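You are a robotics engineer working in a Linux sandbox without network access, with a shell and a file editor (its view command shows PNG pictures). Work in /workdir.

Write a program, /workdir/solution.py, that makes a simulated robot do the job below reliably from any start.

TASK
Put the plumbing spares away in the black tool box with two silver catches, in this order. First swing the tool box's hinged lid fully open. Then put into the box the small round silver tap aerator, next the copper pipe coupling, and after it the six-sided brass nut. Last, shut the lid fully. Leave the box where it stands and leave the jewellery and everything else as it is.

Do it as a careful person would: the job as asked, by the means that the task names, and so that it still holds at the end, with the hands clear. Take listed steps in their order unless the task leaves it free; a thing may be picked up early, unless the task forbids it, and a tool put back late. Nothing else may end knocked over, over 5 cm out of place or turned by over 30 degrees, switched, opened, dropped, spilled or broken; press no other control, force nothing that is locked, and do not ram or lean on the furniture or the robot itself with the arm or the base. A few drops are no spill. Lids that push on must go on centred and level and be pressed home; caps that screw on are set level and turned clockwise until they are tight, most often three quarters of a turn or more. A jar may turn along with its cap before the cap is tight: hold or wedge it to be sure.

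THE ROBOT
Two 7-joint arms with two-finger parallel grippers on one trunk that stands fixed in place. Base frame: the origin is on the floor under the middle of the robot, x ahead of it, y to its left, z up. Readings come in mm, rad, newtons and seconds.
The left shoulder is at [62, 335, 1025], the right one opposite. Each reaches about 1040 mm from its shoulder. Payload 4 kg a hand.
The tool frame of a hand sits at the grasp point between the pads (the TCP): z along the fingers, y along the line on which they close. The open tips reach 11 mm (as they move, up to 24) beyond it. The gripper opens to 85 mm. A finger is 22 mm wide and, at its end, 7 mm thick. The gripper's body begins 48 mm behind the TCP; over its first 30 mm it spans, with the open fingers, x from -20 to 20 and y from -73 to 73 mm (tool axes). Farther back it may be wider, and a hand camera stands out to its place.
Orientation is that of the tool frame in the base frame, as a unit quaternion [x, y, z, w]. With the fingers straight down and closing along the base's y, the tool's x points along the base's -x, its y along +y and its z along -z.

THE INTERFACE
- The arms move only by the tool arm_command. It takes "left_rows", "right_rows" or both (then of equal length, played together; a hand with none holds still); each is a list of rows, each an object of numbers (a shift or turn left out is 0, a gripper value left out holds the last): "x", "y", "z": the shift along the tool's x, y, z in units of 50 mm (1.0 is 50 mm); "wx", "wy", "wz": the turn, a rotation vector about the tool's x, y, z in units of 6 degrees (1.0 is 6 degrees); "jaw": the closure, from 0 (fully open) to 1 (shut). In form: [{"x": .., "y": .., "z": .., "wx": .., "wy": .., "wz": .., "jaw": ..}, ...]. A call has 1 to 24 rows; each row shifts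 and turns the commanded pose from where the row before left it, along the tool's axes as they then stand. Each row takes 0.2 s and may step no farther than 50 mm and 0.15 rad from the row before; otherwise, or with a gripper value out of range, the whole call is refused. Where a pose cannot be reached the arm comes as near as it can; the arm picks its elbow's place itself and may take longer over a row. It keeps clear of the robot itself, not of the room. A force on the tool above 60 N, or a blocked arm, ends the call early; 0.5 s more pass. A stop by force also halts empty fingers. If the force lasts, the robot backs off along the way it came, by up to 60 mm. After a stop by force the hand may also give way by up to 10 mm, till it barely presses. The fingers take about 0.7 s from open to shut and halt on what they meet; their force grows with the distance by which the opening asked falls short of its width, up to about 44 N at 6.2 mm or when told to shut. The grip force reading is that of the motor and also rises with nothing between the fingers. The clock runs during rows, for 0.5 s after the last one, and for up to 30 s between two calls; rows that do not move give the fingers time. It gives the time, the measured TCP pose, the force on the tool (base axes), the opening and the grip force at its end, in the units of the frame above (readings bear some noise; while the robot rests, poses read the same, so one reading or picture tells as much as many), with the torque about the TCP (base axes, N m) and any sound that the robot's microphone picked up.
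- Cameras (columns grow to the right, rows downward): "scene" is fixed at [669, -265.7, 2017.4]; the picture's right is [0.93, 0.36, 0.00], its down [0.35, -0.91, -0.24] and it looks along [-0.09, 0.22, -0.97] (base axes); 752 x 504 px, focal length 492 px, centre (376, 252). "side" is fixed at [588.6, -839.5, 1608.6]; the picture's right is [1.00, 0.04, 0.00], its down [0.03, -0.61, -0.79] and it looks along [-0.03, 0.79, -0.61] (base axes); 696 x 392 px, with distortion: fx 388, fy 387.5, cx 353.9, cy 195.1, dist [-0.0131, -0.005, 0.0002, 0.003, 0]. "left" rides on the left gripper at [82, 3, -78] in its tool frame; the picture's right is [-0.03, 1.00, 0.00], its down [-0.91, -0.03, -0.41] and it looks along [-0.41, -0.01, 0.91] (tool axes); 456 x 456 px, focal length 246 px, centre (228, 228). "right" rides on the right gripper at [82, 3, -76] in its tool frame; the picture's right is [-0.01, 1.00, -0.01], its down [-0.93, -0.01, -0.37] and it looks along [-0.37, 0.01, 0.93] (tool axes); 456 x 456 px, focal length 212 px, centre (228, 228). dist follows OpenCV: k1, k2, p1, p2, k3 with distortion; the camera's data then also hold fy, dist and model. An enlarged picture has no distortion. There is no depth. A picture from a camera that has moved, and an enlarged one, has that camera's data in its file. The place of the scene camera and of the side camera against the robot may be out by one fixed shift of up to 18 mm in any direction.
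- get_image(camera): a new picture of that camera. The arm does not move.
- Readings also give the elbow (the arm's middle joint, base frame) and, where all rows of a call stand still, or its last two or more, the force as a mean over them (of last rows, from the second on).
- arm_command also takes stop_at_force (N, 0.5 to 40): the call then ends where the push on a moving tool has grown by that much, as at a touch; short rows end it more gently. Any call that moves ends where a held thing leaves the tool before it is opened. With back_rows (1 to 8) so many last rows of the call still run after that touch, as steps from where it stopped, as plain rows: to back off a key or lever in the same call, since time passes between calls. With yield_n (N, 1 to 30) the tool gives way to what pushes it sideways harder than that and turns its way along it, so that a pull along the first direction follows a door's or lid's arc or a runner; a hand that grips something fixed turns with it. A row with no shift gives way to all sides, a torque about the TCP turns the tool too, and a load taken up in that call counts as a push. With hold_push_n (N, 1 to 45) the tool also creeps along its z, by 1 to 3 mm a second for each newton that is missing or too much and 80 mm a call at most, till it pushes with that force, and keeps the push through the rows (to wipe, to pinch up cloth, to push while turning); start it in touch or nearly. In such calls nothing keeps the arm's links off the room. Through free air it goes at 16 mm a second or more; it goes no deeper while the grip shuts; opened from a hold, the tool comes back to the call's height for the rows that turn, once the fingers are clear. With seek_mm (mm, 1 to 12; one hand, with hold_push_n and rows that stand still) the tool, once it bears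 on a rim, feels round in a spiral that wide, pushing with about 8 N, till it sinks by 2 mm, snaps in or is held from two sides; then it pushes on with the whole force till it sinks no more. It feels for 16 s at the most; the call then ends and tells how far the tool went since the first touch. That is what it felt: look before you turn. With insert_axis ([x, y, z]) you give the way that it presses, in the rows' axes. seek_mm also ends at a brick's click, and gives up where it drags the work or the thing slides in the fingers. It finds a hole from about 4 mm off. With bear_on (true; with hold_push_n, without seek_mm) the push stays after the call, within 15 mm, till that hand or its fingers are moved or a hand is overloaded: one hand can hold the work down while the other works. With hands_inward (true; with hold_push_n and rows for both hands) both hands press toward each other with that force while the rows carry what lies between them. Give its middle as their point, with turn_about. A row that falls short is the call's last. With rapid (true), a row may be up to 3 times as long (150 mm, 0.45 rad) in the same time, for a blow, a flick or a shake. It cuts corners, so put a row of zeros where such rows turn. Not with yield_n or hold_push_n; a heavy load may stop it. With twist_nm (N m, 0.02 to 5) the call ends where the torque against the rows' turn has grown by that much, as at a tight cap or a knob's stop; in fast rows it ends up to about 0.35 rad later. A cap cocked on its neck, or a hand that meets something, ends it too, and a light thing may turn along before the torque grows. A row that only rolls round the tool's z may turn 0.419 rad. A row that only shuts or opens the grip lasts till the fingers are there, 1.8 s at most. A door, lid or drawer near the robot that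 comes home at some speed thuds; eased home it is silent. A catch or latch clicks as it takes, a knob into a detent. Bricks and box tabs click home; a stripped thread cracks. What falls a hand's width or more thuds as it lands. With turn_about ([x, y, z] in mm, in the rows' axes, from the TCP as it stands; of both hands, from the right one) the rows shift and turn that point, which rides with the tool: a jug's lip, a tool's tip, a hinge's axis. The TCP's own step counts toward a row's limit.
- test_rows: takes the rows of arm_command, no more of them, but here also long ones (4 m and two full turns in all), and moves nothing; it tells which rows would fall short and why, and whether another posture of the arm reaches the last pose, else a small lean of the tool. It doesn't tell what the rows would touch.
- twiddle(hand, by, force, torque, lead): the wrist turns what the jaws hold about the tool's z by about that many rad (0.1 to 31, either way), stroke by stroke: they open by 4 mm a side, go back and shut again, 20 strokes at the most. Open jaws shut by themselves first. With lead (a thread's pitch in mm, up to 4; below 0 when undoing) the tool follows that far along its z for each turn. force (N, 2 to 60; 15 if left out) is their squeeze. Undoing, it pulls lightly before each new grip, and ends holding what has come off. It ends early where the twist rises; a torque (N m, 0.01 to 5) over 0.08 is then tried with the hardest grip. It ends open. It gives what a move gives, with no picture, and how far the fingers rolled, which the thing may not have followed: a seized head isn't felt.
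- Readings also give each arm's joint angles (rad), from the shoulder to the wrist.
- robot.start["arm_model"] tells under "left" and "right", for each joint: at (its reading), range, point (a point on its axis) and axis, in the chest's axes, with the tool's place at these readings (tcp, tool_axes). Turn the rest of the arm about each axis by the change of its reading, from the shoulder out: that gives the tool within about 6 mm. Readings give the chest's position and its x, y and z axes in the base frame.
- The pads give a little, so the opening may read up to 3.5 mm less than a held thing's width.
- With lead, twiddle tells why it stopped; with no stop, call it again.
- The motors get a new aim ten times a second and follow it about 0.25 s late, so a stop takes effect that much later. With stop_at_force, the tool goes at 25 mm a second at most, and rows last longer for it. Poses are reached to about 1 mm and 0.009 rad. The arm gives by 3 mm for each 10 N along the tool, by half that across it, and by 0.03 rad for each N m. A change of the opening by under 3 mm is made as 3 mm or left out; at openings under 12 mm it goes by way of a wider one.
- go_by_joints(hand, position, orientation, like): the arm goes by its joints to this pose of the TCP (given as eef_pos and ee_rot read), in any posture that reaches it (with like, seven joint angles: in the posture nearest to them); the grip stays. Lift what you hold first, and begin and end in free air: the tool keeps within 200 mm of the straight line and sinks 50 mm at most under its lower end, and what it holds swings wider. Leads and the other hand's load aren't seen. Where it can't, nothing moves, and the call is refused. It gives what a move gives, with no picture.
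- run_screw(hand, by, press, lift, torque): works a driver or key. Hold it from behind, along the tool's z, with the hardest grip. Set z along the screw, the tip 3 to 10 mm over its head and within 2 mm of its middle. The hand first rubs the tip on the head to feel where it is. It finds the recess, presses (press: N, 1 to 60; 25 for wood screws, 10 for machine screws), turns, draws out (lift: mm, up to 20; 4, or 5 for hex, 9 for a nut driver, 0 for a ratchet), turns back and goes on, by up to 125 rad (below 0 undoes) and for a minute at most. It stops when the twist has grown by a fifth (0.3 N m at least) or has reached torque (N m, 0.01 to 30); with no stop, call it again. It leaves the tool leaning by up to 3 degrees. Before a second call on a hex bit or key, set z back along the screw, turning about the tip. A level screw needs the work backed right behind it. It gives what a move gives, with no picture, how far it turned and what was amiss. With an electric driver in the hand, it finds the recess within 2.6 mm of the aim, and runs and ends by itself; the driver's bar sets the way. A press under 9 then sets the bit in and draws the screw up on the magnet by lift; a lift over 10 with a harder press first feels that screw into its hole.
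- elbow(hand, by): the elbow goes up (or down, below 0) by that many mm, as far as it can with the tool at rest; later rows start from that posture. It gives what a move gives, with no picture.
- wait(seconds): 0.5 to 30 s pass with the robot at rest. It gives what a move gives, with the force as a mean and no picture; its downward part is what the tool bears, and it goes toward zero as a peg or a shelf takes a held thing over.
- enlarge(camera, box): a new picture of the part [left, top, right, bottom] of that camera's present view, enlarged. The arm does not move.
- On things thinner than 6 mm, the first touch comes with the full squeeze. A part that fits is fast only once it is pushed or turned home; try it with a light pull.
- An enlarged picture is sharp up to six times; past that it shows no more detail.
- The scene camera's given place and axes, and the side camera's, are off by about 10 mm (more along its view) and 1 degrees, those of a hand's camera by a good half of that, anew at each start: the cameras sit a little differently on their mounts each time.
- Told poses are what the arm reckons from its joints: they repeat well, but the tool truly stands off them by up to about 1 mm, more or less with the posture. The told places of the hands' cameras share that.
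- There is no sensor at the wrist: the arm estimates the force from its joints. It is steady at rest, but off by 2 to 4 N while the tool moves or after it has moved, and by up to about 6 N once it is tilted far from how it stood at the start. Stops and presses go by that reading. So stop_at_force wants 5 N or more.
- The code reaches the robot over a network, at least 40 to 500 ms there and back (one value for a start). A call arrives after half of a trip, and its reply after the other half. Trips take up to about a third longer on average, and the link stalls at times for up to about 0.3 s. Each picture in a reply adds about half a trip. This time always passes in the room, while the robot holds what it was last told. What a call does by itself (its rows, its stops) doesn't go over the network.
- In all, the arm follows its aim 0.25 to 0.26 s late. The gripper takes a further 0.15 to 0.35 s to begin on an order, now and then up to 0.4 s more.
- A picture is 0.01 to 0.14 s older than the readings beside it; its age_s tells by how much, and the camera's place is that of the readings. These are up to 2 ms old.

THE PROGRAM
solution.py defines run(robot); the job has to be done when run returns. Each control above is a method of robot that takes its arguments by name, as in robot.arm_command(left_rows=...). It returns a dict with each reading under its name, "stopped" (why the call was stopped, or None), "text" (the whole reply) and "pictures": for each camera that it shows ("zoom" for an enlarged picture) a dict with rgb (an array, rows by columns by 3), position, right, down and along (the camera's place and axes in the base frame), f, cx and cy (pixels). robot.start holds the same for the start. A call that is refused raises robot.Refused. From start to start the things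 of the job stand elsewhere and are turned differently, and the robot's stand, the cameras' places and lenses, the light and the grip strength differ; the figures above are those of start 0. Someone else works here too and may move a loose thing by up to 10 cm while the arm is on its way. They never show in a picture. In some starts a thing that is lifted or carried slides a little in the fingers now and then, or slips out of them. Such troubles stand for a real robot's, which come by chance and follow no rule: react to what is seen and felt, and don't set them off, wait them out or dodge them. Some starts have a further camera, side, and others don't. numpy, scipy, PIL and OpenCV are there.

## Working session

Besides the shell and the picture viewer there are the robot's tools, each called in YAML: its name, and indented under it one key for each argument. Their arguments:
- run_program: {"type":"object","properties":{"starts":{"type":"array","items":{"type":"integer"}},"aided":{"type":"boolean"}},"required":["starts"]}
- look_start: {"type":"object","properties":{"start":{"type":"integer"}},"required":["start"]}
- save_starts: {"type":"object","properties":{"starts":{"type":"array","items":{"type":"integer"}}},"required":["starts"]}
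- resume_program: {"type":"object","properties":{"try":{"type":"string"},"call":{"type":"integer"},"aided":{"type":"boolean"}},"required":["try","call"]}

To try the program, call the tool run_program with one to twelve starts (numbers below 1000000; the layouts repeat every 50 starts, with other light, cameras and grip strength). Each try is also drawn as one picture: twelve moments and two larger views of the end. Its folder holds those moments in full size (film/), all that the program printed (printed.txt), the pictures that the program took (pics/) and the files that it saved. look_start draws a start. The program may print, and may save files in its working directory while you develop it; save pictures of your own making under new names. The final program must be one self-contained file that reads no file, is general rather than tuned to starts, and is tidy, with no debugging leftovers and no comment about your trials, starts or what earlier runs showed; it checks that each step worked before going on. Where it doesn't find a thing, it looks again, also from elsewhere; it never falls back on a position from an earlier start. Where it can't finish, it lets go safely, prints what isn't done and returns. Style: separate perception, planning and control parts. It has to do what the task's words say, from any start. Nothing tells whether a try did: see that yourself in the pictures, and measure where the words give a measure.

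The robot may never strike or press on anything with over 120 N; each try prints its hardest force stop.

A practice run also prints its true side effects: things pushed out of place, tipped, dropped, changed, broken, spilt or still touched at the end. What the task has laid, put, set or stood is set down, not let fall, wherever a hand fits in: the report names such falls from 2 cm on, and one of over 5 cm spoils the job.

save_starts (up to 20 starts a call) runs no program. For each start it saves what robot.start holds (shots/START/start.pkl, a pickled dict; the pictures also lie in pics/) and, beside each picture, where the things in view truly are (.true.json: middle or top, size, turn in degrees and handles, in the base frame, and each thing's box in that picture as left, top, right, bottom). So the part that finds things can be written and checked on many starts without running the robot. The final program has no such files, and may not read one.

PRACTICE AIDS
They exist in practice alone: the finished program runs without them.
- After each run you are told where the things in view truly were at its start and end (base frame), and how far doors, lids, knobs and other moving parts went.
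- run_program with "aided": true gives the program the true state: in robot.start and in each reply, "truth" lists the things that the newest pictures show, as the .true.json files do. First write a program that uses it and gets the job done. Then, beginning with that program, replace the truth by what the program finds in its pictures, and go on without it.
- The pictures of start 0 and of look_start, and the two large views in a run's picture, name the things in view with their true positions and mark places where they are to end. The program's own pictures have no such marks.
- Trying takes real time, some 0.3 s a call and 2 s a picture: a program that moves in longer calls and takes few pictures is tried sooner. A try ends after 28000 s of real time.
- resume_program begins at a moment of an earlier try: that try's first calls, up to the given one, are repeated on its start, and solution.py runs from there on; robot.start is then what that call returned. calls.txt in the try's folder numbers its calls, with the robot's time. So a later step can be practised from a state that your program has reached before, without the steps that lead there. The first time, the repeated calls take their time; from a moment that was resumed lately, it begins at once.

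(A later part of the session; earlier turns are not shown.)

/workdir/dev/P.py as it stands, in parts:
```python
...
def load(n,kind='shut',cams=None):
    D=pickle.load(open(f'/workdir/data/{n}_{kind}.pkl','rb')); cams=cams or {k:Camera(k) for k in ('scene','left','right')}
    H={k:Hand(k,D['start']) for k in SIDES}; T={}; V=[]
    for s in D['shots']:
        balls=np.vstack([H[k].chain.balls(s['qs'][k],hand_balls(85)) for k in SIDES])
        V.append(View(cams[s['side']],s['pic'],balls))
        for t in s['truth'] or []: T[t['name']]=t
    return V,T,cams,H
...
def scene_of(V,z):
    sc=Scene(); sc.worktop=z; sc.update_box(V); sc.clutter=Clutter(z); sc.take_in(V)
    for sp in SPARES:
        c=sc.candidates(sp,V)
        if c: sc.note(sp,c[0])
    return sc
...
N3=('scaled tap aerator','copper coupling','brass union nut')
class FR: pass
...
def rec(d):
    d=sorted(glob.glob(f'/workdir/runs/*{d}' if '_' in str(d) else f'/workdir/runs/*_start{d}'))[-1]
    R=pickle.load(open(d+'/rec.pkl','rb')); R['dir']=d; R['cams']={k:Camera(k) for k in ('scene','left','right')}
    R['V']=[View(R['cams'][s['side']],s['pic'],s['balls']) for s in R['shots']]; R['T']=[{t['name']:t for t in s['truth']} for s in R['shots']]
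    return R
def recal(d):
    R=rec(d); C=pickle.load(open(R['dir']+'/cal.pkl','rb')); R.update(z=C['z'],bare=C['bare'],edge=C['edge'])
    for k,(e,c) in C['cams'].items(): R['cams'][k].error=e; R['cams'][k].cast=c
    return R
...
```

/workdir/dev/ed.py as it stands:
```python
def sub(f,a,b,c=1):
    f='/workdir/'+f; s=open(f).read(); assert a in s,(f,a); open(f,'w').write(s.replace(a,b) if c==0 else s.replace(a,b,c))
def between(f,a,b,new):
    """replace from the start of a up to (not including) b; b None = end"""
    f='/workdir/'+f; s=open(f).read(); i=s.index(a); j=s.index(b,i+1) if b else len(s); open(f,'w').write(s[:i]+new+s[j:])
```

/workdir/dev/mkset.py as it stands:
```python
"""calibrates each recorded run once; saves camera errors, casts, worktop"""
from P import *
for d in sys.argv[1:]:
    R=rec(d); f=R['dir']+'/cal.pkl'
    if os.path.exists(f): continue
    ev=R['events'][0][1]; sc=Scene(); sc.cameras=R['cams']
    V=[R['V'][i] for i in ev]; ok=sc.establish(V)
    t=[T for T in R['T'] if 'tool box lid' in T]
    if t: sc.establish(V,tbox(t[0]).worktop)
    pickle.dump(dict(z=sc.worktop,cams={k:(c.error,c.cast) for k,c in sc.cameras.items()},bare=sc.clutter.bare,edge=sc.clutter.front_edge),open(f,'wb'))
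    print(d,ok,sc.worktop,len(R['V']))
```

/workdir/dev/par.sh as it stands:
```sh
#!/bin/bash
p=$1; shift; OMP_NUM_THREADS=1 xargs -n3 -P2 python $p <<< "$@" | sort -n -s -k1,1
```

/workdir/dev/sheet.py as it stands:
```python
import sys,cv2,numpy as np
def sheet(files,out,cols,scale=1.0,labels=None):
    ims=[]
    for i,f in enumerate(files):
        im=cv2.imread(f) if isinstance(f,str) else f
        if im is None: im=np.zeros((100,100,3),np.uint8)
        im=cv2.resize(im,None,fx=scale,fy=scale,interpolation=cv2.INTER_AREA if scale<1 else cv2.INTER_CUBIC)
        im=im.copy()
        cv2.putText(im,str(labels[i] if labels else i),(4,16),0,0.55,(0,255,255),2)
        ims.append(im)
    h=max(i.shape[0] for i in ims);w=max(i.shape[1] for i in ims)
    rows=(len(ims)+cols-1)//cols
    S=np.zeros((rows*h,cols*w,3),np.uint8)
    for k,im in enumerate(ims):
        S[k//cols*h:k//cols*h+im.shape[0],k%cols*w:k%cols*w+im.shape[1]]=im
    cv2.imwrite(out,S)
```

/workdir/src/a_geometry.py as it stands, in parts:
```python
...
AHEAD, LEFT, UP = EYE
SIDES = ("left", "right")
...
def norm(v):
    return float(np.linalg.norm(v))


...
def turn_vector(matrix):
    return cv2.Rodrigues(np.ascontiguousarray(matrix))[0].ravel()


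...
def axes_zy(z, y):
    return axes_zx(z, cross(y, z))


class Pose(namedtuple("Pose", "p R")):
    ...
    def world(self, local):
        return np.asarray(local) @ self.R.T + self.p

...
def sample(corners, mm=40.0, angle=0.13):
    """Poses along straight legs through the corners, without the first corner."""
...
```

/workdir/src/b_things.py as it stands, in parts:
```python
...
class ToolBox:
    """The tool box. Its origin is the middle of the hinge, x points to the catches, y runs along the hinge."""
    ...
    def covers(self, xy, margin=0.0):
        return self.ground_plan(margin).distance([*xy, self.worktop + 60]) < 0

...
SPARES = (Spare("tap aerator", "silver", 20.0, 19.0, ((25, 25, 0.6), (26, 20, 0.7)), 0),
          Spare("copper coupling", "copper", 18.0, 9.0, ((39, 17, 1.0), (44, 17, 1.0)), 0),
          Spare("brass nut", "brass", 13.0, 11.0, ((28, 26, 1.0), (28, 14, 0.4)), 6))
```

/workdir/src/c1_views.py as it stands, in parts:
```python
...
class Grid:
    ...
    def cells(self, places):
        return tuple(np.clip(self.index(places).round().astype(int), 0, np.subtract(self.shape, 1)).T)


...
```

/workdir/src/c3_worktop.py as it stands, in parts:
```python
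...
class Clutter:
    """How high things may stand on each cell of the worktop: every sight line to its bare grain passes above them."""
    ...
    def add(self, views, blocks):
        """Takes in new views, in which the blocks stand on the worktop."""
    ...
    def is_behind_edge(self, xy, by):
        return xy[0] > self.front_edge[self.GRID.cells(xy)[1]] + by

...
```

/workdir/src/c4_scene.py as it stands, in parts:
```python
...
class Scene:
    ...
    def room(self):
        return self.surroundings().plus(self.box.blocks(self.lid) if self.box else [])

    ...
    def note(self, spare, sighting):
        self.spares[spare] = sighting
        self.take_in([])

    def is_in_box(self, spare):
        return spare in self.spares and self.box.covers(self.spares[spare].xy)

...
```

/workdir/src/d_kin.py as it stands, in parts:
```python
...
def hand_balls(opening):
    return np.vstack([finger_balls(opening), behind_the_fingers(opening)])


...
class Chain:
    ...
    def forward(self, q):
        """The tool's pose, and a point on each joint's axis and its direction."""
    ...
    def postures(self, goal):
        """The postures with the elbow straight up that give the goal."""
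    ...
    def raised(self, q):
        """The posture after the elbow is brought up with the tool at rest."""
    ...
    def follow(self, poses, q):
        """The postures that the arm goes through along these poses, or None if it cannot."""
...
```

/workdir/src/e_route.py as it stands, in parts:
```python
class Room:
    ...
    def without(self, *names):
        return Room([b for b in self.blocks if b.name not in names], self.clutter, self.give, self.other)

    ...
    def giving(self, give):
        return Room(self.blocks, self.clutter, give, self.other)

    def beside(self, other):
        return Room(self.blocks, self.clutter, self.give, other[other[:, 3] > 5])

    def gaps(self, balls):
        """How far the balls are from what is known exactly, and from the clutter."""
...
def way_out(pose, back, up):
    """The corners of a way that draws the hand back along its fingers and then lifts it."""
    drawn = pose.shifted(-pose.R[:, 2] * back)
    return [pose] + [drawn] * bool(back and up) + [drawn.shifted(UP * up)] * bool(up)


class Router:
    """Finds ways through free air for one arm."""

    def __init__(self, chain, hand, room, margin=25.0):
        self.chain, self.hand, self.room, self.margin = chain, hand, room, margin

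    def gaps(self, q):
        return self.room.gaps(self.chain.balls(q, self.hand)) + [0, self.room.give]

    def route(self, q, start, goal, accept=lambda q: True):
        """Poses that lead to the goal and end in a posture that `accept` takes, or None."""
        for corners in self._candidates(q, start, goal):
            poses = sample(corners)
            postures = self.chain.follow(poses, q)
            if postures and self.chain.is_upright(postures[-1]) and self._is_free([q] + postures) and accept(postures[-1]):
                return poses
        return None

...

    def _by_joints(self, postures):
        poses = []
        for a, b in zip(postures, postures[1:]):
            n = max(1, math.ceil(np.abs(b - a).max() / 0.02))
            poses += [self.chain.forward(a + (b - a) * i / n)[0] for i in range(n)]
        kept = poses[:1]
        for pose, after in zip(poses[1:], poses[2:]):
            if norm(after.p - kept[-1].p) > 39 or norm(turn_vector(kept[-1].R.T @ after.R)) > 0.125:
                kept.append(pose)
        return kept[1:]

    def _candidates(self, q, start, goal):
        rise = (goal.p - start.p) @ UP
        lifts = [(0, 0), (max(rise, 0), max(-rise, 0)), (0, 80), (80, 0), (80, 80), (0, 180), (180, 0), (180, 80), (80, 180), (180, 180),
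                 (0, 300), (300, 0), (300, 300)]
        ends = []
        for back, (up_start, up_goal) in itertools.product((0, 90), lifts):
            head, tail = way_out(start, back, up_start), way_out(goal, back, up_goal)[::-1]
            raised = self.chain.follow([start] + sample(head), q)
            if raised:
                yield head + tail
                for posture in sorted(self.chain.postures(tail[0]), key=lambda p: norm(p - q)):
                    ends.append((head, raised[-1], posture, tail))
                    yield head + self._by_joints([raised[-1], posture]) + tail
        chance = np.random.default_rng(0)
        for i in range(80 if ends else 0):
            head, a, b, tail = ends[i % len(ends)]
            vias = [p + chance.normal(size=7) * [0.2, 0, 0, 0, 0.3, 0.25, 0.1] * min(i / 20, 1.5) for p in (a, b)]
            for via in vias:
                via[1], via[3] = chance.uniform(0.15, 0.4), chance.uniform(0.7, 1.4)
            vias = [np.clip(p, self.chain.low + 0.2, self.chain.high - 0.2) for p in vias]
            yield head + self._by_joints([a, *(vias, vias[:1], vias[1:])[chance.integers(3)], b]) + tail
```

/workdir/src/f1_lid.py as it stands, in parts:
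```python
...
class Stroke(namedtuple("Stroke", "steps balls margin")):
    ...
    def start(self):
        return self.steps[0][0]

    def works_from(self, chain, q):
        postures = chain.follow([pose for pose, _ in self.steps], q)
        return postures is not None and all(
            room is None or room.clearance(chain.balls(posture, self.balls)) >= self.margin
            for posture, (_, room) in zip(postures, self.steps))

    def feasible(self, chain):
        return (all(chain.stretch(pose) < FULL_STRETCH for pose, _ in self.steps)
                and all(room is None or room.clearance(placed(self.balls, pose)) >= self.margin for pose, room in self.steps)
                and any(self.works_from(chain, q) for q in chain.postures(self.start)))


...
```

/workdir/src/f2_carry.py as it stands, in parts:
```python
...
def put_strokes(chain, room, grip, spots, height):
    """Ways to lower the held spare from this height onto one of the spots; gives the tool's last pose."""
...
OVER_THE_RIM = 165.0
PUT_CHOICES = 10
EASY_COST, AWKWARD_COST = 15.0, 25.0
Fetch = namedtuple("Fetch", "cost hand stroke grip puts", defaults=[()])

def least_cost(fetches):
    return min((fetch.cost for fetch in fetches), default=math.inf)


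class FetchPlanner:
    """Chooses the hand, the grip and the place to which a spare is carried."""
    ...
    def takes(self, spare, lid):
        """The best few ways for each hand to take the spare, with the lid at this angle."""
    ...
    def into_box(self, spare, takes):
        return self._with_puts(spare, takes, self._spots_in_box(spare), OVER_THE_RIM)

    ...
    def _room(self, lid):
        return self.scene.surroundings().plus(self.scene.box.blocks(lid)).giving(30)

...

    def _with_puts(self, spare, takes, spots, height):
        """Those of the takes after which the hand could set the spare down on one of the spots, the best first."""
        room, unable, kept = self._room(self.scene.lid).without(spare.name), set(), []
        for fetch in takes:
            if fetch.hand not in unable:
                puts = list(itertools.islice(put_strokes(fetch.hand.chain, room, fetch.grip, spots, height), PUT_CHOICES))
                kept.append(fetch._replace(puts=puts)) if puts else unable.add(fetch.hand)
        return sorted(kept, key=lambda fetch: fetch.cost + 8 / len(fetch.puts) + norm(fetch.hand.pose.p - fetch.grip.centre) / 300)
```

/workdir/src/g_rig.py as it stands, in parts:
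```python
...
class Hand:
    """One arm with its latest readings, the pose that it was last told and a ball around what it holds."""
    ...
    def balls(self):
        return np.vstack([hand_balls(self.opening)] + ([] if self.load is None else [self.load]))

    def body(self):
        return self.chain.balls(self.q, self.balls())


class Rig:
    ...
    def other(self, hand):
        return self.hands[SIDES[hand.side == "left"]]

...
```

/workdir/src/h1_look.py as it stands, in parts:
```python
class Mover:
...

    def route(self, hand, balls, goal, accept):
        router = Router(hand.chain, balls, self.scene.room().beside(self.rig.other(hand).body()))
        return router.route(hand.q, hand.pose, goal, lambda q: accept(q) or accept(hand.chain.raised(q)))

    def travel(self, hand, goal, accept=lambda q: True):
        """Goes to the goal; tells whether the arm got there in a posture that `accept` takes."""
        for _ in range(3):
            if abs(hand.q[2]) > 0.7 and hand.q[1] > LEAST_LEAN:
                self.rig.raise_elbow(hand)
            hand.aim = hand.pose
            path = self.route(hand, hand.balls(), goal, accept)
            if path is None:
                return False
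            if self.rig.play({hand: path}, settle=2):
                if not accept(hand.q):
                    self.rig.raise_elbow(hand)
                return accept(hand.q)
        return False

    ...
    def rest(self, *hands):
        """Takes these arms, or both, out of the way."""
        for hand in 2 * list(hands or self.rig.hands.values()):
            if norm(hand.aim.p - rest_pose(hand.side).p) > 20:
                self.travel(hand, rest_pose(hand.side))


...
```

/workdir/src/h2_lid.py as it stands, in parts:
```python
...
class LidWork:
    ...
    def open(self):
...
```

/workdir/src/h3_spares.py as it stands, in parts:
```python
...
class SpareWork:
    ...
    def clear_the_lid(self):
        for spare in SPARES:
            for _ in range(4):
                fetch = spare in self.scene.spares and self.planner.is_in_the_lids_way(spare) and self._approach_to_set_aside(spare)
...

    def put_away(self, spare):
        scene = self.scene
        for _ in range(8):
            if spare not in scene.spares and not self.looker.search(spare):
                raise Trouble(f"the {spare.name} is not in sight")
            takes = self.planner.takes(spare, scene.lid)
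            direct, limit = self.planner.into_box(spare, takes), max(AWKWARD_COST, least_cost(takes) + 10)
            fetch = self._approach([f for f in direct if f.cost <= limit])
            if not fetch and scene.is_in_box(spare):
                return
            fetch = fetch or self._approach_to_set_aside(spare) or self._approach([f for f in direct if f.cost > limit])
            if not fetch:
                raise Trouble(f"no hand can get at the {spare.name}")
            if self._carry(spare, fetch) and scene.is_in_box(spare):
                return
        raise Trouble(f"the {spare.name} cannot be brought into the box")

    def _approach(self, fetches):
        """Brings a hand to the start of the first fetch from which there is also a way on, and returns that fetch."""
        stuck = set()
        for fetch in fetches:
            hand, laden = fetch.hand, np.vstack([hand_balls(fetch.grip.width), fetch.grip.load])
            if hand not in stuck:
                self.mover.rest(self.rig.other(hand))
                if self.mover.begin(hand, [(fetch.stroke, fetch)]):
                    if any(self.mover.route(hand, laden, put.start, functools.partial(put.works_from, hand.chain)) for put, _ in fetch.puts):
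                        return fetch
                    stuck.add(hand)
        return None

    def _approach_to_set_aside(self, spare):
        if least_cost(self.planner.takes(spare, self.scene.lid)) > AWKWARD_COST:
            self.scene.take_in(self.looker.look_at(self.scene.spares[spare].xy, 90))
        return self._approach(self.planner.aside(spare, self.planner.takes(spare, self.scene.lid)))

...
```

```bash
cd /workdir/dev; grep -A40 "^carry brass" ../runs/039_start63/detail.txt | grep -v "^  t" | head -6; grep -A9 -m1 "^carry brass" ../runs/039_start67/detail.txt | sed 's/ l \[[^w]*w[0-9.]*//' | cut -c1-120; python - <<'EOF'
from P import *
R=rec(63); print([(i,T[N3[2]]['centre']) for i,T in enumerate(R['T']) if N3[2] in R['shots'][i]['seen']][-3:])
sheet([cv2.resize(cv2.cvtColor(R['V'][i].rgb,cv2.COLOR_RGB2BGR),(300,300)) for i in (-7,-6,-5,-4,-3,-2,-1)],'../view/a.png',4)
EOF
```

```text
carry brass nut right 9 60 27 47 10
cand  nut [17] [('0.97', [0.5, -1.7], '27x26')] 6.6
take True 27.9
put at floor 2.4
cand  nut [18] [('0.80', [2.5, 1.4], '26x27')] 10.6
box err [ 1.   1.6 -0.6] -0.0 lid 105/105.0 moved 14
carry brass nut right 3 -12 28 48 10
  t234 r [ 712 -249  907] f[-1  2  3] w48.3
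cand  nut [17] [('0.99', [0.2, -0.6], '28x26')] 6.2
  t236 r [ 710 -257  871] f[-1  2  2] w48.3
  t238 r [ 709 -265  833] f[0 0 2] w48.3
  t240 r [ 709 -264  834] f[0 0 2] w28.0
  t242 r [ 713 -249  907] f[-1  1  1] w28.0
take True 28.0
  t244 r [ 699 -252 1028] f[-3  0  2] w0.0 heard: thud stopped in row 4 (right hand): the held thing left the tool; the 
  t245 r [ 698 -250 1043] f[-2  1  0] w0.0
[(24, [697.0, 355.0, 818.0]), (25, [697.0, 355.0, 818.0]), (26, [697.0, 355.0, 818.0])]
```

View /workdir/view/a.png

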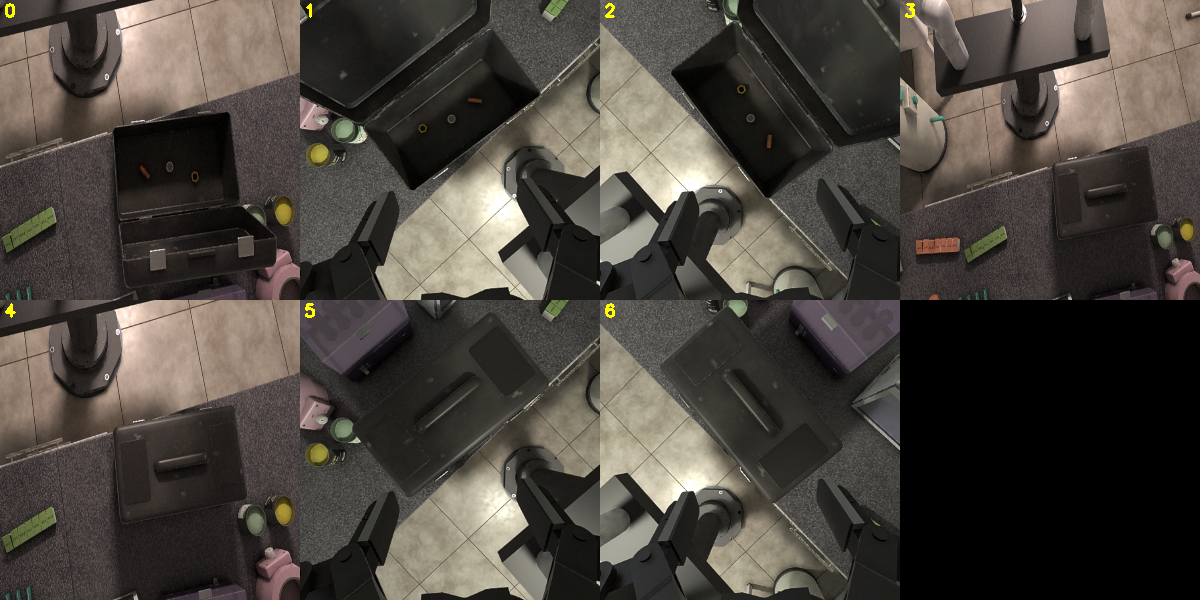

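```bash
cd /workdir/dev; ./par.sh mkset.py $(ls ../runs/039*/rec.pkl | cut -d/ -f3) >/dev/null; cat >> P.py <<'EOF'
def rscene(d):
    R=recal(d); V=[R['V'][i] for i in R['events'][0][1]]; sc=scene_of(V,R['z']); sc.cameras=R['cams']; sc.lid=0.
    return sc,{k:Hand(k,R['start']) for k in SIDES},R
EOF
cat > troute.py <<'EOF'
from P import *
for d in sys.argv[1:]:
    sc,H,R=rscene(d); sc.lid=ToolBox.OPEN; PL=FetchPlanner(sc,list(H.values())); out=[]
    for sp in SPARES:
        if sp not in sc.spares: continue
        F=PL.into_box(sp,PL.takes(sp,sc.lid)); s=sc.spares.pop(sp)
        if not F: out.append('-'); continue
        f=F[0]; ch=f.hand.chain; q=min((q for q in ch.postures(f.stroke.start) if f.stroke.works_from(ch,q)),key=lambda q:abs(q[4]))
        ro=Router(ch,np.vstack([hand_balls(f.grip.width),f.grip.load]),sc.room())
        for k,(put,pose) in enumerate(f.puts):
            p=ro.route(q,f.stroke.start,put.start,lambda q:put.works_from(ch,q) or put.works_from(ch,ch.raised(q)))
            if p: break
        else: out.append('none'); continue
        L=np.array([x.world(f.grip.load[:3]) for x in [f.stroke.start]+p]); e=L[:,0]-sc.clutter.front_edge[Clutter.GRID.cells(L[:,:2])[1]]; e[[sc.box.covers(x[:2]) for x in L]]=99
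        out.append('%s k%d n%d h%.0f e%.0f off%d;'%(sp.name[0],k,len(p),L[:,2].max()-sc.worktop,e.min(),(e<0).sum())); sc.note(sp,s._replace(xy=pose.world(f.grip.load[:3])[:2]))
    print(d,*out,flush=True)
EOF
ALL=$(ls ../runs/*/rec.pkl | cut -d/ -f3 | cut -c10- | sort -nu); time ./par.sh troute.py $ALL
```

```text
52 t k0 n10 h179 e99 off0; c k0 n9 h178 e43 off0; b k0 n15 h176 e99 off0;
53 t k0 n29 h365 e56 off0; c k0 n62 h891 e99 off0; -
54 t k0 n16 h259 e99 off0; c k0 n8 h178 e99 off0; b k0 n10 h176 e45 off0;
55 t k0 n12 h179 e54 off0; c k0 n13 h178 e99 off0; b k0 n12 h176 e61 off0;
56 t k0 n11 h179 e99 off0; c k0 n9 h178 e99 off0; b k0 n16 h176 e99 off0;
58 t k0 n11 h179 e99 off0; c k0 n11 h178 e99 off0; b k0 n12 h176 e99 off0;
59 t k0 n18 h179 e99 off0; c k0 n11 h178 e99 off0; b k0 n24 h302 e99 off0;
60 t k0 n33 h559 e-18 off2; c k0 n48 h428 e-253 off23; none
61 t k0 n14 h179 e99 off0; c k0 n19 h178 e8 off0; b k0 n9 h176 e99 off0;
62 t k0 n16 h179 e51 off0; c k0 n69 h820 e-56 off6; b k0 n16 h176 e87 off0;
63 t k0 n12 h179 e21 off0; c k0 n11 h178 e99 off0; b k0 n31 h404 e99 off0;
64 t k0 n11 h179 e99 off0; c k0 n10 h178 e87 off0; b k0 n14 h176 e99 off0;
67 t k0 n10 h179 e99 off0; c k0 n9 h178 e99 off0; b k0 n11 h256 e99 off0;
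68 t k0 n22 h179 e99 off0; c k0 n13 h178 e38 off0; b k0 n25 h338 e99 off0;
69 t k0 n15 h179 e99 off0; c k0 n14 h178 e99 off0; b k0 n11 h176 e99 off0;
70 t k0 n30 h419 e6 off0; c k0 n54 h711 e-74 off9; b k0 n60 h665 e-126 off9;
74 t k0 n11 h179 e89 off0; c k0 n12 h178 e99 off0; b k0 n16 h176 e50 off0;
76 t k0 n17 h193 e27 off0; c k1 n15 h178 e99 off0; -
77 t k0 n9 h179 e15 off0; c k0 n33 h351 e99 off0; b k0 n9 h176 e99 off0;
78 t k0 n18 h185 e60 off0; c k0 n14 h178 e99 off0; b k0 n9 h176 e99 off0;
100 t k0 n16 h179 e66 off0; c k0 n14 h178 e57 off0; b k0 n9 h176 e32 off0;
107 t k0 n29 h476 e99 off0; c k0 n36 h545 e99 off0; b k0 n41 h549 e99 off0;
110 t k0 n33 h560 e-21 off2; c k0 n48 h428 e-259 off24; b k0 n25 h404 e99 off0;
115 - c k0 n83 h824 e-274 off35; -
116 t k0 n27 h381 e99 off0; c k0 n14 h178 e51 off0; b k0 n8 h176 e36 off0;
129 t k0 n10 h179 e99 off0; c k0 n16 h178 e73 off0; b k0 n22 h300 e99 off0;
real	2m11.962s
user	4m7.428s
sys	0m4.932s
```

```bash
cd /workdir/dev && python - <<'EOF'
from ed import *
between('src/e_route.py','class Router','    def gaps(self, q)','''class Router:
    """Finds ways through free air for one arm, of the least `cost` where no plain way is open."""

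    def __init__(self, chain, hand, room, cost=len, margin=25.0):
        self.chain, self.hand, self.room, self.cost, self.margin = chain, hand, room, cost, margin

''')
sub('src/e_route.py','''        for corners in self._candidates(q, start, goal):
            poses = sample(corners)
''','''        for poses in self._candidates(q, start, goal):
''')
between('src/e_route.py','    def _candidates',None,'''    def _candidates(self, q, start, goal):
        rise = (goal.p - start.p) @ UP
        lifts = [(0, 0), (max(rise, 0), max(-rise, 0)), (max(rise, 0) + 40, max(-rise, 0) + 40),
                 (0, 80), (80, 0), (80, 80), (0, 180), (180, 0), (180, 80), (80, 180), (180, 180), (0, 300), (300, 0), (300, 300)]
        ways = [(way_out(start, back, a), way_out(goal, back, b)[::-1]) for back in (0, 90) for a, b in lifts]
        yield from (sample(head + tail) for head, tail in ways[:3])
        detours, ends = [head + tail for head, tail in ways[3:]], []
        for head, tail in ways:
            raised = self.chain.follow([start] + sample(head), q)
            ends += [(head, raised[-1], posture, tail) for posture in self.chain.postures(tail[0]) if raised]
        detours += [head + self._by_joints([a, b]) + tail for head, a, b, tail in ends]
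        yield from sorted(map(sample, detours), key=self.cost)
        yield from sorted(map(sample, self._by_chance(ends)), key=self.cost)

    def _by_chance(self, ends):
        """Ways through postures drawn at random in which the arm is folded up."""
        chance = np.random.default_rng(0)
        for i, (head, a, b, tail) in zip(range(80), itertools.cycle(ends)):
            vias = [p + chance.normal(size=7) * [0.2, 0, 0, 0, 0.3, 0.25, 0.1] * min(i / 20, 1.5) for p in (a, b)]
            for via in vias:
                via[1], via[3] = chance.uniform(0.15, 0.4), chance.uniform(0.7, 1.4)
            vias = [np.clip(p, self.chain.low + 0.2, self.chain.high - 0.2) for p in vias]
            yield head + self._by_joints([a, *(vias, vias[:1], vias[1:])[chance.integers(3)], b]) + tail


def exposure(scene, load, poses):
    """How much is risked if the load slips on this way: more the longer and higher it is, and most beyond the worktop's edge."""
    places = [pose.world(load[:3]) for pose in poses]
    return sum(((z - scene.worktop) / 400) ** 2 + 2 * (not scene.clutter.is_behind_edge(xy, 0) and not scene.box.covers(xy)) for *xy, z in places)


''')
between('src/h1_look.py','    def route(self','    def travel','')
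sub('src/h1_look.py','''            path = self.route(hand, hand.balls(), goal, accept)
''','''            cost = len if hand.load is None else functools.partial(exposure, self.scene, hand.load)
            router = Router(hand.chain, hand.balls(), self.scene.room().beside(self.rig.other(hand).body()), cost)
            path = router.route(hand.q, hand.aim, goal, lambda q: accept(q) or accept(hand.chain.raised(q)))
''')
sub('src/f2_carry.py','"cost hand stroke grip puts", defaults=[()])','"cost hand stroke grip posture puts", defaults=[None, ()])')
between('src/f2_carry.py','    def _with_puts',None,'''    def _with_puts(self, spare, takes, spots, height):
        """Those of the takes after which the hand has a way to one of the spots, the best first."""
        room, unable, kept = self._room(self.scene.lid).without(spare.name), set(), []
        for fetch in sorted(takes, key=lambda fetch: fetch.cost):
            if fetch.hand not in unable:
                chain = fetch.hand.chain
                puts = list(itertools.islice(put_strokes(chain, room, fetch.grip, spots, height), PUT_CHOICES))
                whole = [self._carried(fetch, q, puts, room) for q in chain.postures(fetch.stroke.start) if fetch.stroke.works_from(chain, q)]
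                kept += filter(None, whole)
                if not any(whole):
                    unable.add(fetch.hand)
        return sorted(kept, key=lambda fetch: fetch.cost + norm(fetch.hand.pose.p - fetch.grip.centre) / 300)

    def _carried(self, fetch, q, puts, room):
        """The fetch from this posture with its safest put first, or None if no way leads to any."""
        chain, load = fetch.hand.chain, fetch.grip.load
        router = Router(chain, np.vstack([hand_balls(fetch.grip.width), load]), room.giving(0), functools.partial(exposure, self.scene, load))
        risks = np.full(len(puts), math.inf)
        for i, (put, _) in enumerate(puts):
            way = router.route(q, fetch.stroke.start, put.start, functools.partial(put.works_from, chain))
            risks[i] = router.cost(way) if way else math.inf
            if risks[i] < SAFE_EXPOSURE + i:
                break
        if not np.isfinite(risks).any():
            return None
        cost = fetch.cost + max(risks.min() - SAFE_EXPOSURE, 0) + 8 / len(puts)
        return fetch._replace(cost=cost, posture=q, puts=[puts[i] for i in risks.argsort(kind="stable")])


''')
sub('src/f2_carry.py','PUT_CHOICES = 10\n','PUT_CHOICES = 10\nSAFE_EXPOSURE = 5.0\n')
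between('src/h3_spares.py','    def _approach(self','    def _approach_to','''    def _approach(self, fetches):
        """Brings a hand to the start of the first fetch that it can reach, and returns that fetch."""
        def suits(fetch, q):
            return np.abs(q - fetch.posture).max() < 1.6 and fetch.stroke.works_from(fetch.hand.chain, q)

        for fetch in fetches:
            self.mover.rest(self.rig.other(fetch.hand))
            if self.mover.travel(fetch.hand, fetch.stroke.start, functools.partial(suits, fetch)):
                return fetch
        return None

''')
EOF
cat > tplan.py <<'EOF'
"""plays the planning of the spares on a scene without moving"""
from P import *
class W(SpareWork):
    def _approach(s,F): return F[0] if F else None
    def _carry(s,spare,f):
        old=s.scene.spares.pop(spare); p=f.puts[0]; ch=f.hand.chain; sc=s.scene
        way=Router(ch,np.vstack([hand_balls(f.grip.width),f.grip.load]),sc.room(),functools.partial(exposure,sc,f.grip.load)).route(f.posture,f.stroke.start,p[0].start,lambda q:p[0].works_from(ch,q))
        c=p[1].world(f.grip.load[:3]); s.scene.note(spare,old._replace(xy=c[:2],yaw=old.yaw+turn_vector(axes_zy(UP,p[1].R[:,1])@axes_zy(UP,f.grip.pose.R[:,1]).T)[2]))
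        e=exposure(sc,f.grip.load,way)
        out.append('%s:%s%.0f%s%s'%(spare.name[0],f.hand.side[0],f.cost,' e%.0f h%.0f'%(e,max(x.p[2] for x in way)-sc.worktop) if e>5 else '','' if s.scene.is_in_box(spare) else '@%d,%d'%tuple(c[:2]))); return True
for n in [int(a) for a in sys.argv[1:]]:
    sc,H,R=rscene(n)
    rig=FR(); rig.hands=H; lk=FR(); lk.look_at=lambda *a:[]; w=W(rig,None,lk,sc); out=[]; t=time.time()
    try:
        w.clear_the_lid(); sc.lid=ToolBox.OPEN; out.append('|')
        for sp in SPARES: w.put_away(sp)
    except Trouble as e: out.append(str(e))
    print(n,*out,'%.0fs'%(time.time()-t),flush=True)
EOF
time ./par.sh tplan.py 53 59 60 62 63 68 70 77 107 115 116 129 76
```

```text
Still running in the background as job /tmp/bash_jobs.1000/dd7faa014496 (pid 7322).
```

```bash
ps aux | grep tplan | head; kill -- -$(cat /tmp/bash_jobs.1000/dd7faa014496/pid); cd /workdir/dev; OMP_NUM_THREADS=1 timeout -s INT 150 python -m cProfile -s cumtime tplan.py 63 2>&1 | head -32 | cut -c1-130
```

```text
agent     7326  0.0  0.1   5260  4200 ?        S    11:18   0:00 /bin/bash ./par.sh tplan.py 53 59 60 62 63 68 70 77 107 115 116 129 76
agent     7327  0.0  0.0   3528  2392 ?        S    11:18   0:00 xargs -n3 -P2 python tplan.py
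agent     7668  0.0  0.0   4320  2680 ?        S    11:38   0:00 grep tplan
63 | t:r1 c:r2 b:r10 34s
         20785228 function calls (20757925 primitive calls) in 38.777 seconds

   Ordered by: cumulative time

   ncalls  tottime  percall  cumtime  percall filename:lineno(function)
    865/1    0.024    0.000   38.858   38.858 {built-in method builtins.exec}
        1    0.001    0.001   38.858   38.858 tplan.py:1(<module>)
        3    0.000    0.000   34.245   11.415 h3_spares.py:20(put_away)
        3    0.000    0.000   33.291   11.097 f2_carry.py:160(into_box)
        3    0.001    0.000   33.287   11.096 f2_carry.py:186(_with_puts)
       42    0.014    0.000   30.715    0.731 e_route.py:54(route)
       22    0.002    0.000   30.081    1.367 f2_carry.py:199(_carried)
     1067    0.039    0.000   23.544    0.022 e_route.py:81(_candidates)
   311333   12.018    0.000   21.331    0.000 d_kin.py:66(forward)
     1451    1.034    0.001   19.650    0.014 e_route.py:70(_by_joints)
      141    0.038    0.000   13.925    0.099 {built-in method builtins.sorted}
      729    0.047    0.000   11.680    0.016 e_route.py:95(_by_chance)
  2525367   11.653    0.000   11.653    0.000 {Rodrigues}
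    23385    0.776    0.000    7.711    0.000 d_kin.py:77(solve)
     2050    0.055    0.000    6.876    0.003 d_kin.py:133(follow)
        1    0.000    0.000    3.719    3.719 P.py:62(rscene)
        1    0.001    0.001    3.540    3.540 P.py:32(scene_of)
      162    0.115    0.001    3.145    0.019 f2_carry.py:88(put_strokes)
   321563    0.178    0.000    2.788    0.000 a_geometry.py:47(turn_vector)
    24339    0.494    0.000    2.091    0.000 e_route.py:24(gaps)
   581129    0.311    0.000    1.772    0.000 a_geometry.py:34(norm)
        1    0.000    0.000    1.591    1.591 c4_scene.py:46(update_box)
        1    0.000    0.000    1.591    1.591 c2_box.py:99(observe_box)
        2    0.000    0.000    1.591    0.796 c2_box.py:74(find_box)
      381    0.023    0.000    1.568    0.004 e_route.py:62(_is_free)
     6129    0.012    0.000    1.538    0.000 e_route.py:51(gaps)
```

```bash
cd /workdir/dev && python - <<'EOF'
from ed import *
between('src/e_route.py','    def _by_joints','    def _candidates','''    def _by_joints(self, postures):
        legs = [np.linspace(a, b, 1 + math.ceil(norm(b - a) / 0.2), endpoint=False) for a, b in zip(postures, postures[1:])]
        return [self.chain.forward(q)[0] for q in np.vstack(legs)[1:]]

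''')
sub('src/e_route.py','''    def route(self, q, start, goal, accept=lambda q: True):
        """Poses that lead to the goal and end in a posture that `accept` takes, or None."""
        for poses in self._candidates(q, start, goal):''','''    def route(self, q, start, goal, accept, tries=None):
        """Poses that lead to the goal and end in a posture that `accept` takes, or None."""
        for poses in itertools.islice(self._candidates(q, start, goal), tries):''')
sub('src/e_route.py','''    def __init__(self, chain, hand, room, cost=len''','''    PLAIN_WAYS = 3

    def __init__(self, chain, hand, room, cost=len''')
sub('src/e_route.py','ways[:3]','ways[:self.PLAIN_WAYS]'); sub('src/e_route.py','ways[3:]','ways[self.PLAIN_WAYS:]')
between('src/f2_carry.py','    def _with_puts',None,'''    def _with_puts(self, spare, takes, spots, height):
        """Those of the takes after which the hand has a way to one of the spots, the best first."""
        room, unable, whole = self._room(self.scene.lid).without(spare.name), set(), []
        for fetch in sorted(takes, key=lambda fetch: fetch.cost):
            chain = fetch.hand.chain
            puts = chain not in unable and list(itertools.islice(put_strokes(chain, room, fetch.grip, spots, height), PUT_CHOICES))
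            if puts:
                whole += [fetch._replace(cost=fetch.cost + 8 / len(puts), posture=q, puts=puts) for q in fetch.stroke.postures(chain)]
            else:
                unable.add(chain)
        kept = list(filter(None, (self._routed(fetch, room, fetch.puts, Router.PLAIN_WAYS) for fetch in whole)))
        for hand in self.hands:
            for fetch in [fetch for fetch in whole if fetch.hand is hand][:3]:
                if fetch.cost + EASY_COST < least_cost(kept):
                    puts = sorted(fetch.puts, key=lambda put: min(norm(q - fetch.posture) for q in put[0].postures(hand.chain)))
                    kept += filter(None, [self._routed(fetch, room, puts[:2], None)])
        return sorted(kept, key=lambda fetch: fetch.cost + norm(fetch.hand.pose.p - fetch.grip.centre) / 300)

    def _routed(self, fetch, room, puts, tries):
        """The fetch with the safest of these puts first and the risk of its way in the cost, or None if no way is found."""
        chain, load = fetch.hand.chain, fetch.grip.load
        router = Router(chain, np.vstack([hand_balls(fetch.grip.width), load]), room.giving(0), functools.partial(exposure, self.scene, load))
        least, best = math.inf, None
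        for stroke, pose in puts:
            way = least > SAFE_EXPOSURE and router.route(fetch.posture, fetch.stroke.start, stroke.start, functools.partial(stroke.works_from, chain), tries)
            if way and router.cost(way) < least:
                least, best = router.cost(way), (stroke, pose)
        return best and fetch._replace(cost=fetch.cost + max(least - SAFE_EXPOSURE, 0) / 2, puts=[best, *fetch.puts])


''')
sub('src/f1_lid.py','''    def feasible(self, chain):''','''    def postures(self, chain):
        return [q for q in chain.postures(self.start) if self.works_from(chain, q)]

    def feasible(self, chain):''')
sub('src/f1_lid.py','and any(self.works_from(chain, q) for q in chain.postures(self.start)))','and len(self.postures(chain)) > 0)')
sub('src/h3_spares.py','''        scene = self.scene
        for _ in range(8):''','''        scene, may_choose = self.scene, True
        for _ in range(8):''')
between('src/h3_spares.py','            direct, limit =','            if not fetch:\n                raise','''            direct = self.planner.into_box(spare, takes)
            limit = max(AWKWARD_COST, least_cost(takes) + 10) if may_choose else math.inf
            fetch = self._approach([f for f in direct if f.cost <= limit])
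            if not fetch:
                if scene.is_in_box(spare):
                    return
                may_choose = False
                fetch = self._approach_to_set_aside(spare) or self._approach([f for f in direct if f.cost > limit])
''')
EOF
sed -i 's/ | sort -n -s -k1,1//; s/-n3/-n1/' par.sh; time timeout 560 ./par.sh tplan.py 53 59 60 62 63 68 70 77 107 115 116 129 76
```

```text
59 | t:r5 c:r4 b:l12 8s
53 | t:r2 c:r7@660,-100 c:l4 b:r25@660,-100 b:l1 21s
62 | t:r1 c:r17@740,-180 c:r4 e7 h304 b:r1 14s
60 | t:l14 e22 h457 c:l18 e30 h483 b:r4@620,-140 b:l12 e27 h527 34s
63 | t:r1 c:r2 b:r10 5s
68 | t:r6 c:r1 b:l12 5s
77 | t:r1 c:r17 b:l2 7s
107 | t:l8 e20 h503 c:l24 e24 h463 b:l12 e23 h419 12s
70 | t:l15 e17 h436 c:r3@620,-140 c:l16 e31 h591 b:r4@620,-140 b:l10 e23 h514 30s
116 | t:r1 c:l3 b:l1 4s
129 | t:r1 c:r6 b:r77 6s
115 | t:r8@620,-340 t:l10 e16 h450 c:r8@620,-340 c:l27 e20 h429 b:r6@620,-300 b:l14 e24 h421 31s
76 b:l28@820,260 | t:l5 e11 h378 c:r9 b:l2 29s
real	2m21.327s
user	4m20.278s
sys	0m3.298s
```

```bash
cd /workdir && ls && wc -l src/*.py && cat dev/mk.sh && cat dev/xlog.py | head -80
```

```text
data
dev
pics
runs
shots
solution.py
src
src_bak1
src_bak2
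start0
view
  120 src/a_geometry.py
   53 src/b_things.py
  173 src/c1_views.py
  107 src/c2_box.py
  245 src/c3_worktop.py
   83 src/c4_scene.py
  154 src/d_kin.py
  106 src/e_route.py
  127 src/f1_lid.py
  215 src/f2_carry.py
   35 src/f3_views.py
  135 src/g_rig.py
  164 src/h1_look.py
  194 src/h2_lid.py
  126 src/h3_spares.py
 2037 total
#!/bin/bash
cd /workdir; cat src/*.py dev/xbase.py dev/$1.py > solution.py


# ---- development logging ----
import time as _time
NAMES=dict(zip([s.name for s in SPARES],('scaled tap aerator','copper coupling','brass union nut')))
REC=dict(shots=[],events=[]); TRUE={}; PHASE=['survey']; DETAIL=[]
def log(*a): DETAIL.append(' '.join(str(x) for x in a))
def say(*a): print(*a); log(*a)
def wrap(cls,name,after=None,before=None):
    f=getattr(cls,name)
    def g(s,*a,**k):
        if before: before(s,*a,**k)
        r=f(s,*a,**k)
        if after: after(s,r,*a,**k)
        return r
    setattr(cls,name,g)
def picture(s,camera,window=None):
    r=s.robot.get_image(camera=camera) if window is None else s.robot.enlarge(camera=camera,box=window)
    pic=r['pictures'][camera if window is None else 'zoom']
    for t in r.get('truth') or []: TRUE[t['name']]=t
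    REC['shots'].append(dict(side=camera,zoom=window,pic=pic,truth=list(TRUE.values()),seen=[t['name'] for t in r.get('truth') or []],phase=PHASE[0],balls=np.vstack([h.body() for h in s.hands.values()]),qs={k:h.q for k,h in s.hands.items()}))
    return pic
Rig.picture=picture
def _snap(s,v,*a): v.n=len(REC['shots'])-1
wrap(Looker,'snap',_snap)
def _box(s,ok,views):
    REC['events'].append(('box',[v.n for v in views]))
    t=TRUE.get('tool box lid')
    if t and ok:
        B=true_box(t); REC.setdefault('B0',B); e=B.local(s.box.pose.world([106.5,0,0]))-[106.5,0,0]; dy=math.degrees(turn_vector(B.R.T@s.box.pose.R)[2]); mv=norm(B.p-REC['B0'].p)
        (say if np.abs(e[:2]).max()>5 or (abs(e[2])>2 and s.clutter) or abs(dy)>1.3 or mv>18 or abs(math.degrees(s.lid)-t['now'])>(3.5 if s.lid>1 else 1.5) else log)('box err',e.round(1),'%.1f lid %.0f/%.1f moved %.0f'%(dy,math.degrees(s.lid),t['now'],mv))
    else: (log if ok else say)('box',ok,ok and (s.box.centre.round(),round(math.degrees(s.box.yaw),1),round(math.degrees(s.lid))))
wrap(Scene,'update_box',_box)
def _cand(s,r,spare,views,near=None):
    REC['events'].append(('cand',spare.name,[v.n for v in views],near))
    t=TRUE.get(NAMES[spare.name]); c=np.array(t['centre'][:2]) if t else 0
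    odd=(not r and near is not None) or (r and t and norm(r[0].xy-c)>5 and r[0].score>.5)
    (say if odd else log)('cand',spare.name[-4:],[v.n for v in views][-2:],[('%.2f'%x.score,(x.xy-c).round(1).tolist(),'%dx%d'%(x.length,x.width)) for x in r[:2]],t and round(t['centre'][2]-s.worktop,1))
wrap(Scene,'candidates',_cand)
wrap(Looker,'search',before=lambda s,sp,near=None,h=None: say('SEARCH',sp.name,near))
wrap(Mover,'travel',lambda s,r,h,g,*a: r or say('no travel',PHASE[0],h.side,g.p.round()))
def _pry(s,r,g):
    t=lid_truth(s.rig.robot.get_image(camera='scene')) if TRUE else None
    (log if r else say)('pry',r,t and (t['now'],REC['B0'].local(t['pivot']).round(1)))
wrap(Pry,'run',_pry)
wrap(Pry,'_go',lambda s,r,*a,**k: log(' go',a,k,'span %.1f'%s._span(),[(float((s._touch(h)-b.spot)[2].round(1)),h.force.round().tolist()) for h,b in s.blades.items()]))
wrap(LidWork,'open',before=lambda s:PHASE.__setitem__(0,'open'))
wrap(LidWork,'shut',before=lambda s:PHASE.__setitem__(0,'shut'))
wrap(LidWork,'_swing_between_hands',lambda s,r,room,a: r and (say if room.give else log)('between hands',room.give))
wrap(LidWork,'_swing_by_handle',lambda s,r,room,a: r and (say if room.give else log)('by handle',room.give))
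wrap(LidWork,'_press_home',lambda s,r:(log if r else say)('press',r))
wrap(SpareWork,'put_away',before=lambda s,sp:PHASE.__setitem__(0,sp.name))
wrap(SpareWork,'_approach_to_set_aside',before=lambda s,sp:say('ASIDE',sp.name))
wrap(SpareWork,'_carry',before=lambda s,sp,x:(say if x.cost>15 else log)('carry',sp.name,x.hand.side,round(x.cost),x.grip.tilt,round(x.grip.width),round(x.grip.opening),len(x.puts)))
wrap(SpareWork,'_take',lambda s,r,h,g:(log if r else say)('take',r,h.opening))
wrap(SpareWork,'_put',lambda s,r,h,g,*a:log('put at floor %.1f'%(r[2]-g.lift-s.scene.worktop)))
def _tk(s,reply):
    log('  t%.0f'%reply['time'],*['%s %s f%s w%.1f'%(k[0],np.round(reply[k+'_eef_pos']).astype(int),np.round(reply[k+'_ft_force']).astype(int),reply[k+'_gripper_width']) for k in SIDES],*notes(reply['text']))
    if reply['stopped'] and 'as was asked' not in reply['text'] or ('out of reach' in reply['text'] and 'row 1' not in reply['text']):
        print('STOP',PHASE[0],round(reply['time']),[n[:60] for n in notes(reply['text'])])
Rig.take=_take; wrap(Rig,'take',before=_tk)
_run=run
def run(robot):
    t=_time.process_time()
    for x in robot.start.get('truth') or []: TRUE[x['name']]=x
    try: _run(robot)
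    finally:
        REC['start']={k:v for k,v in robot.start.items() if k!='pictures'}; REC.pop('B0',0)
        log('cpu %.0f s, %d pictures'%(_time.process_time()-t,len(REC['shots'])))
        pickle.dump(REC,open('rec.pkl','wb')); open('detail.txt','w').write('\n'.join(DETAIL))
```

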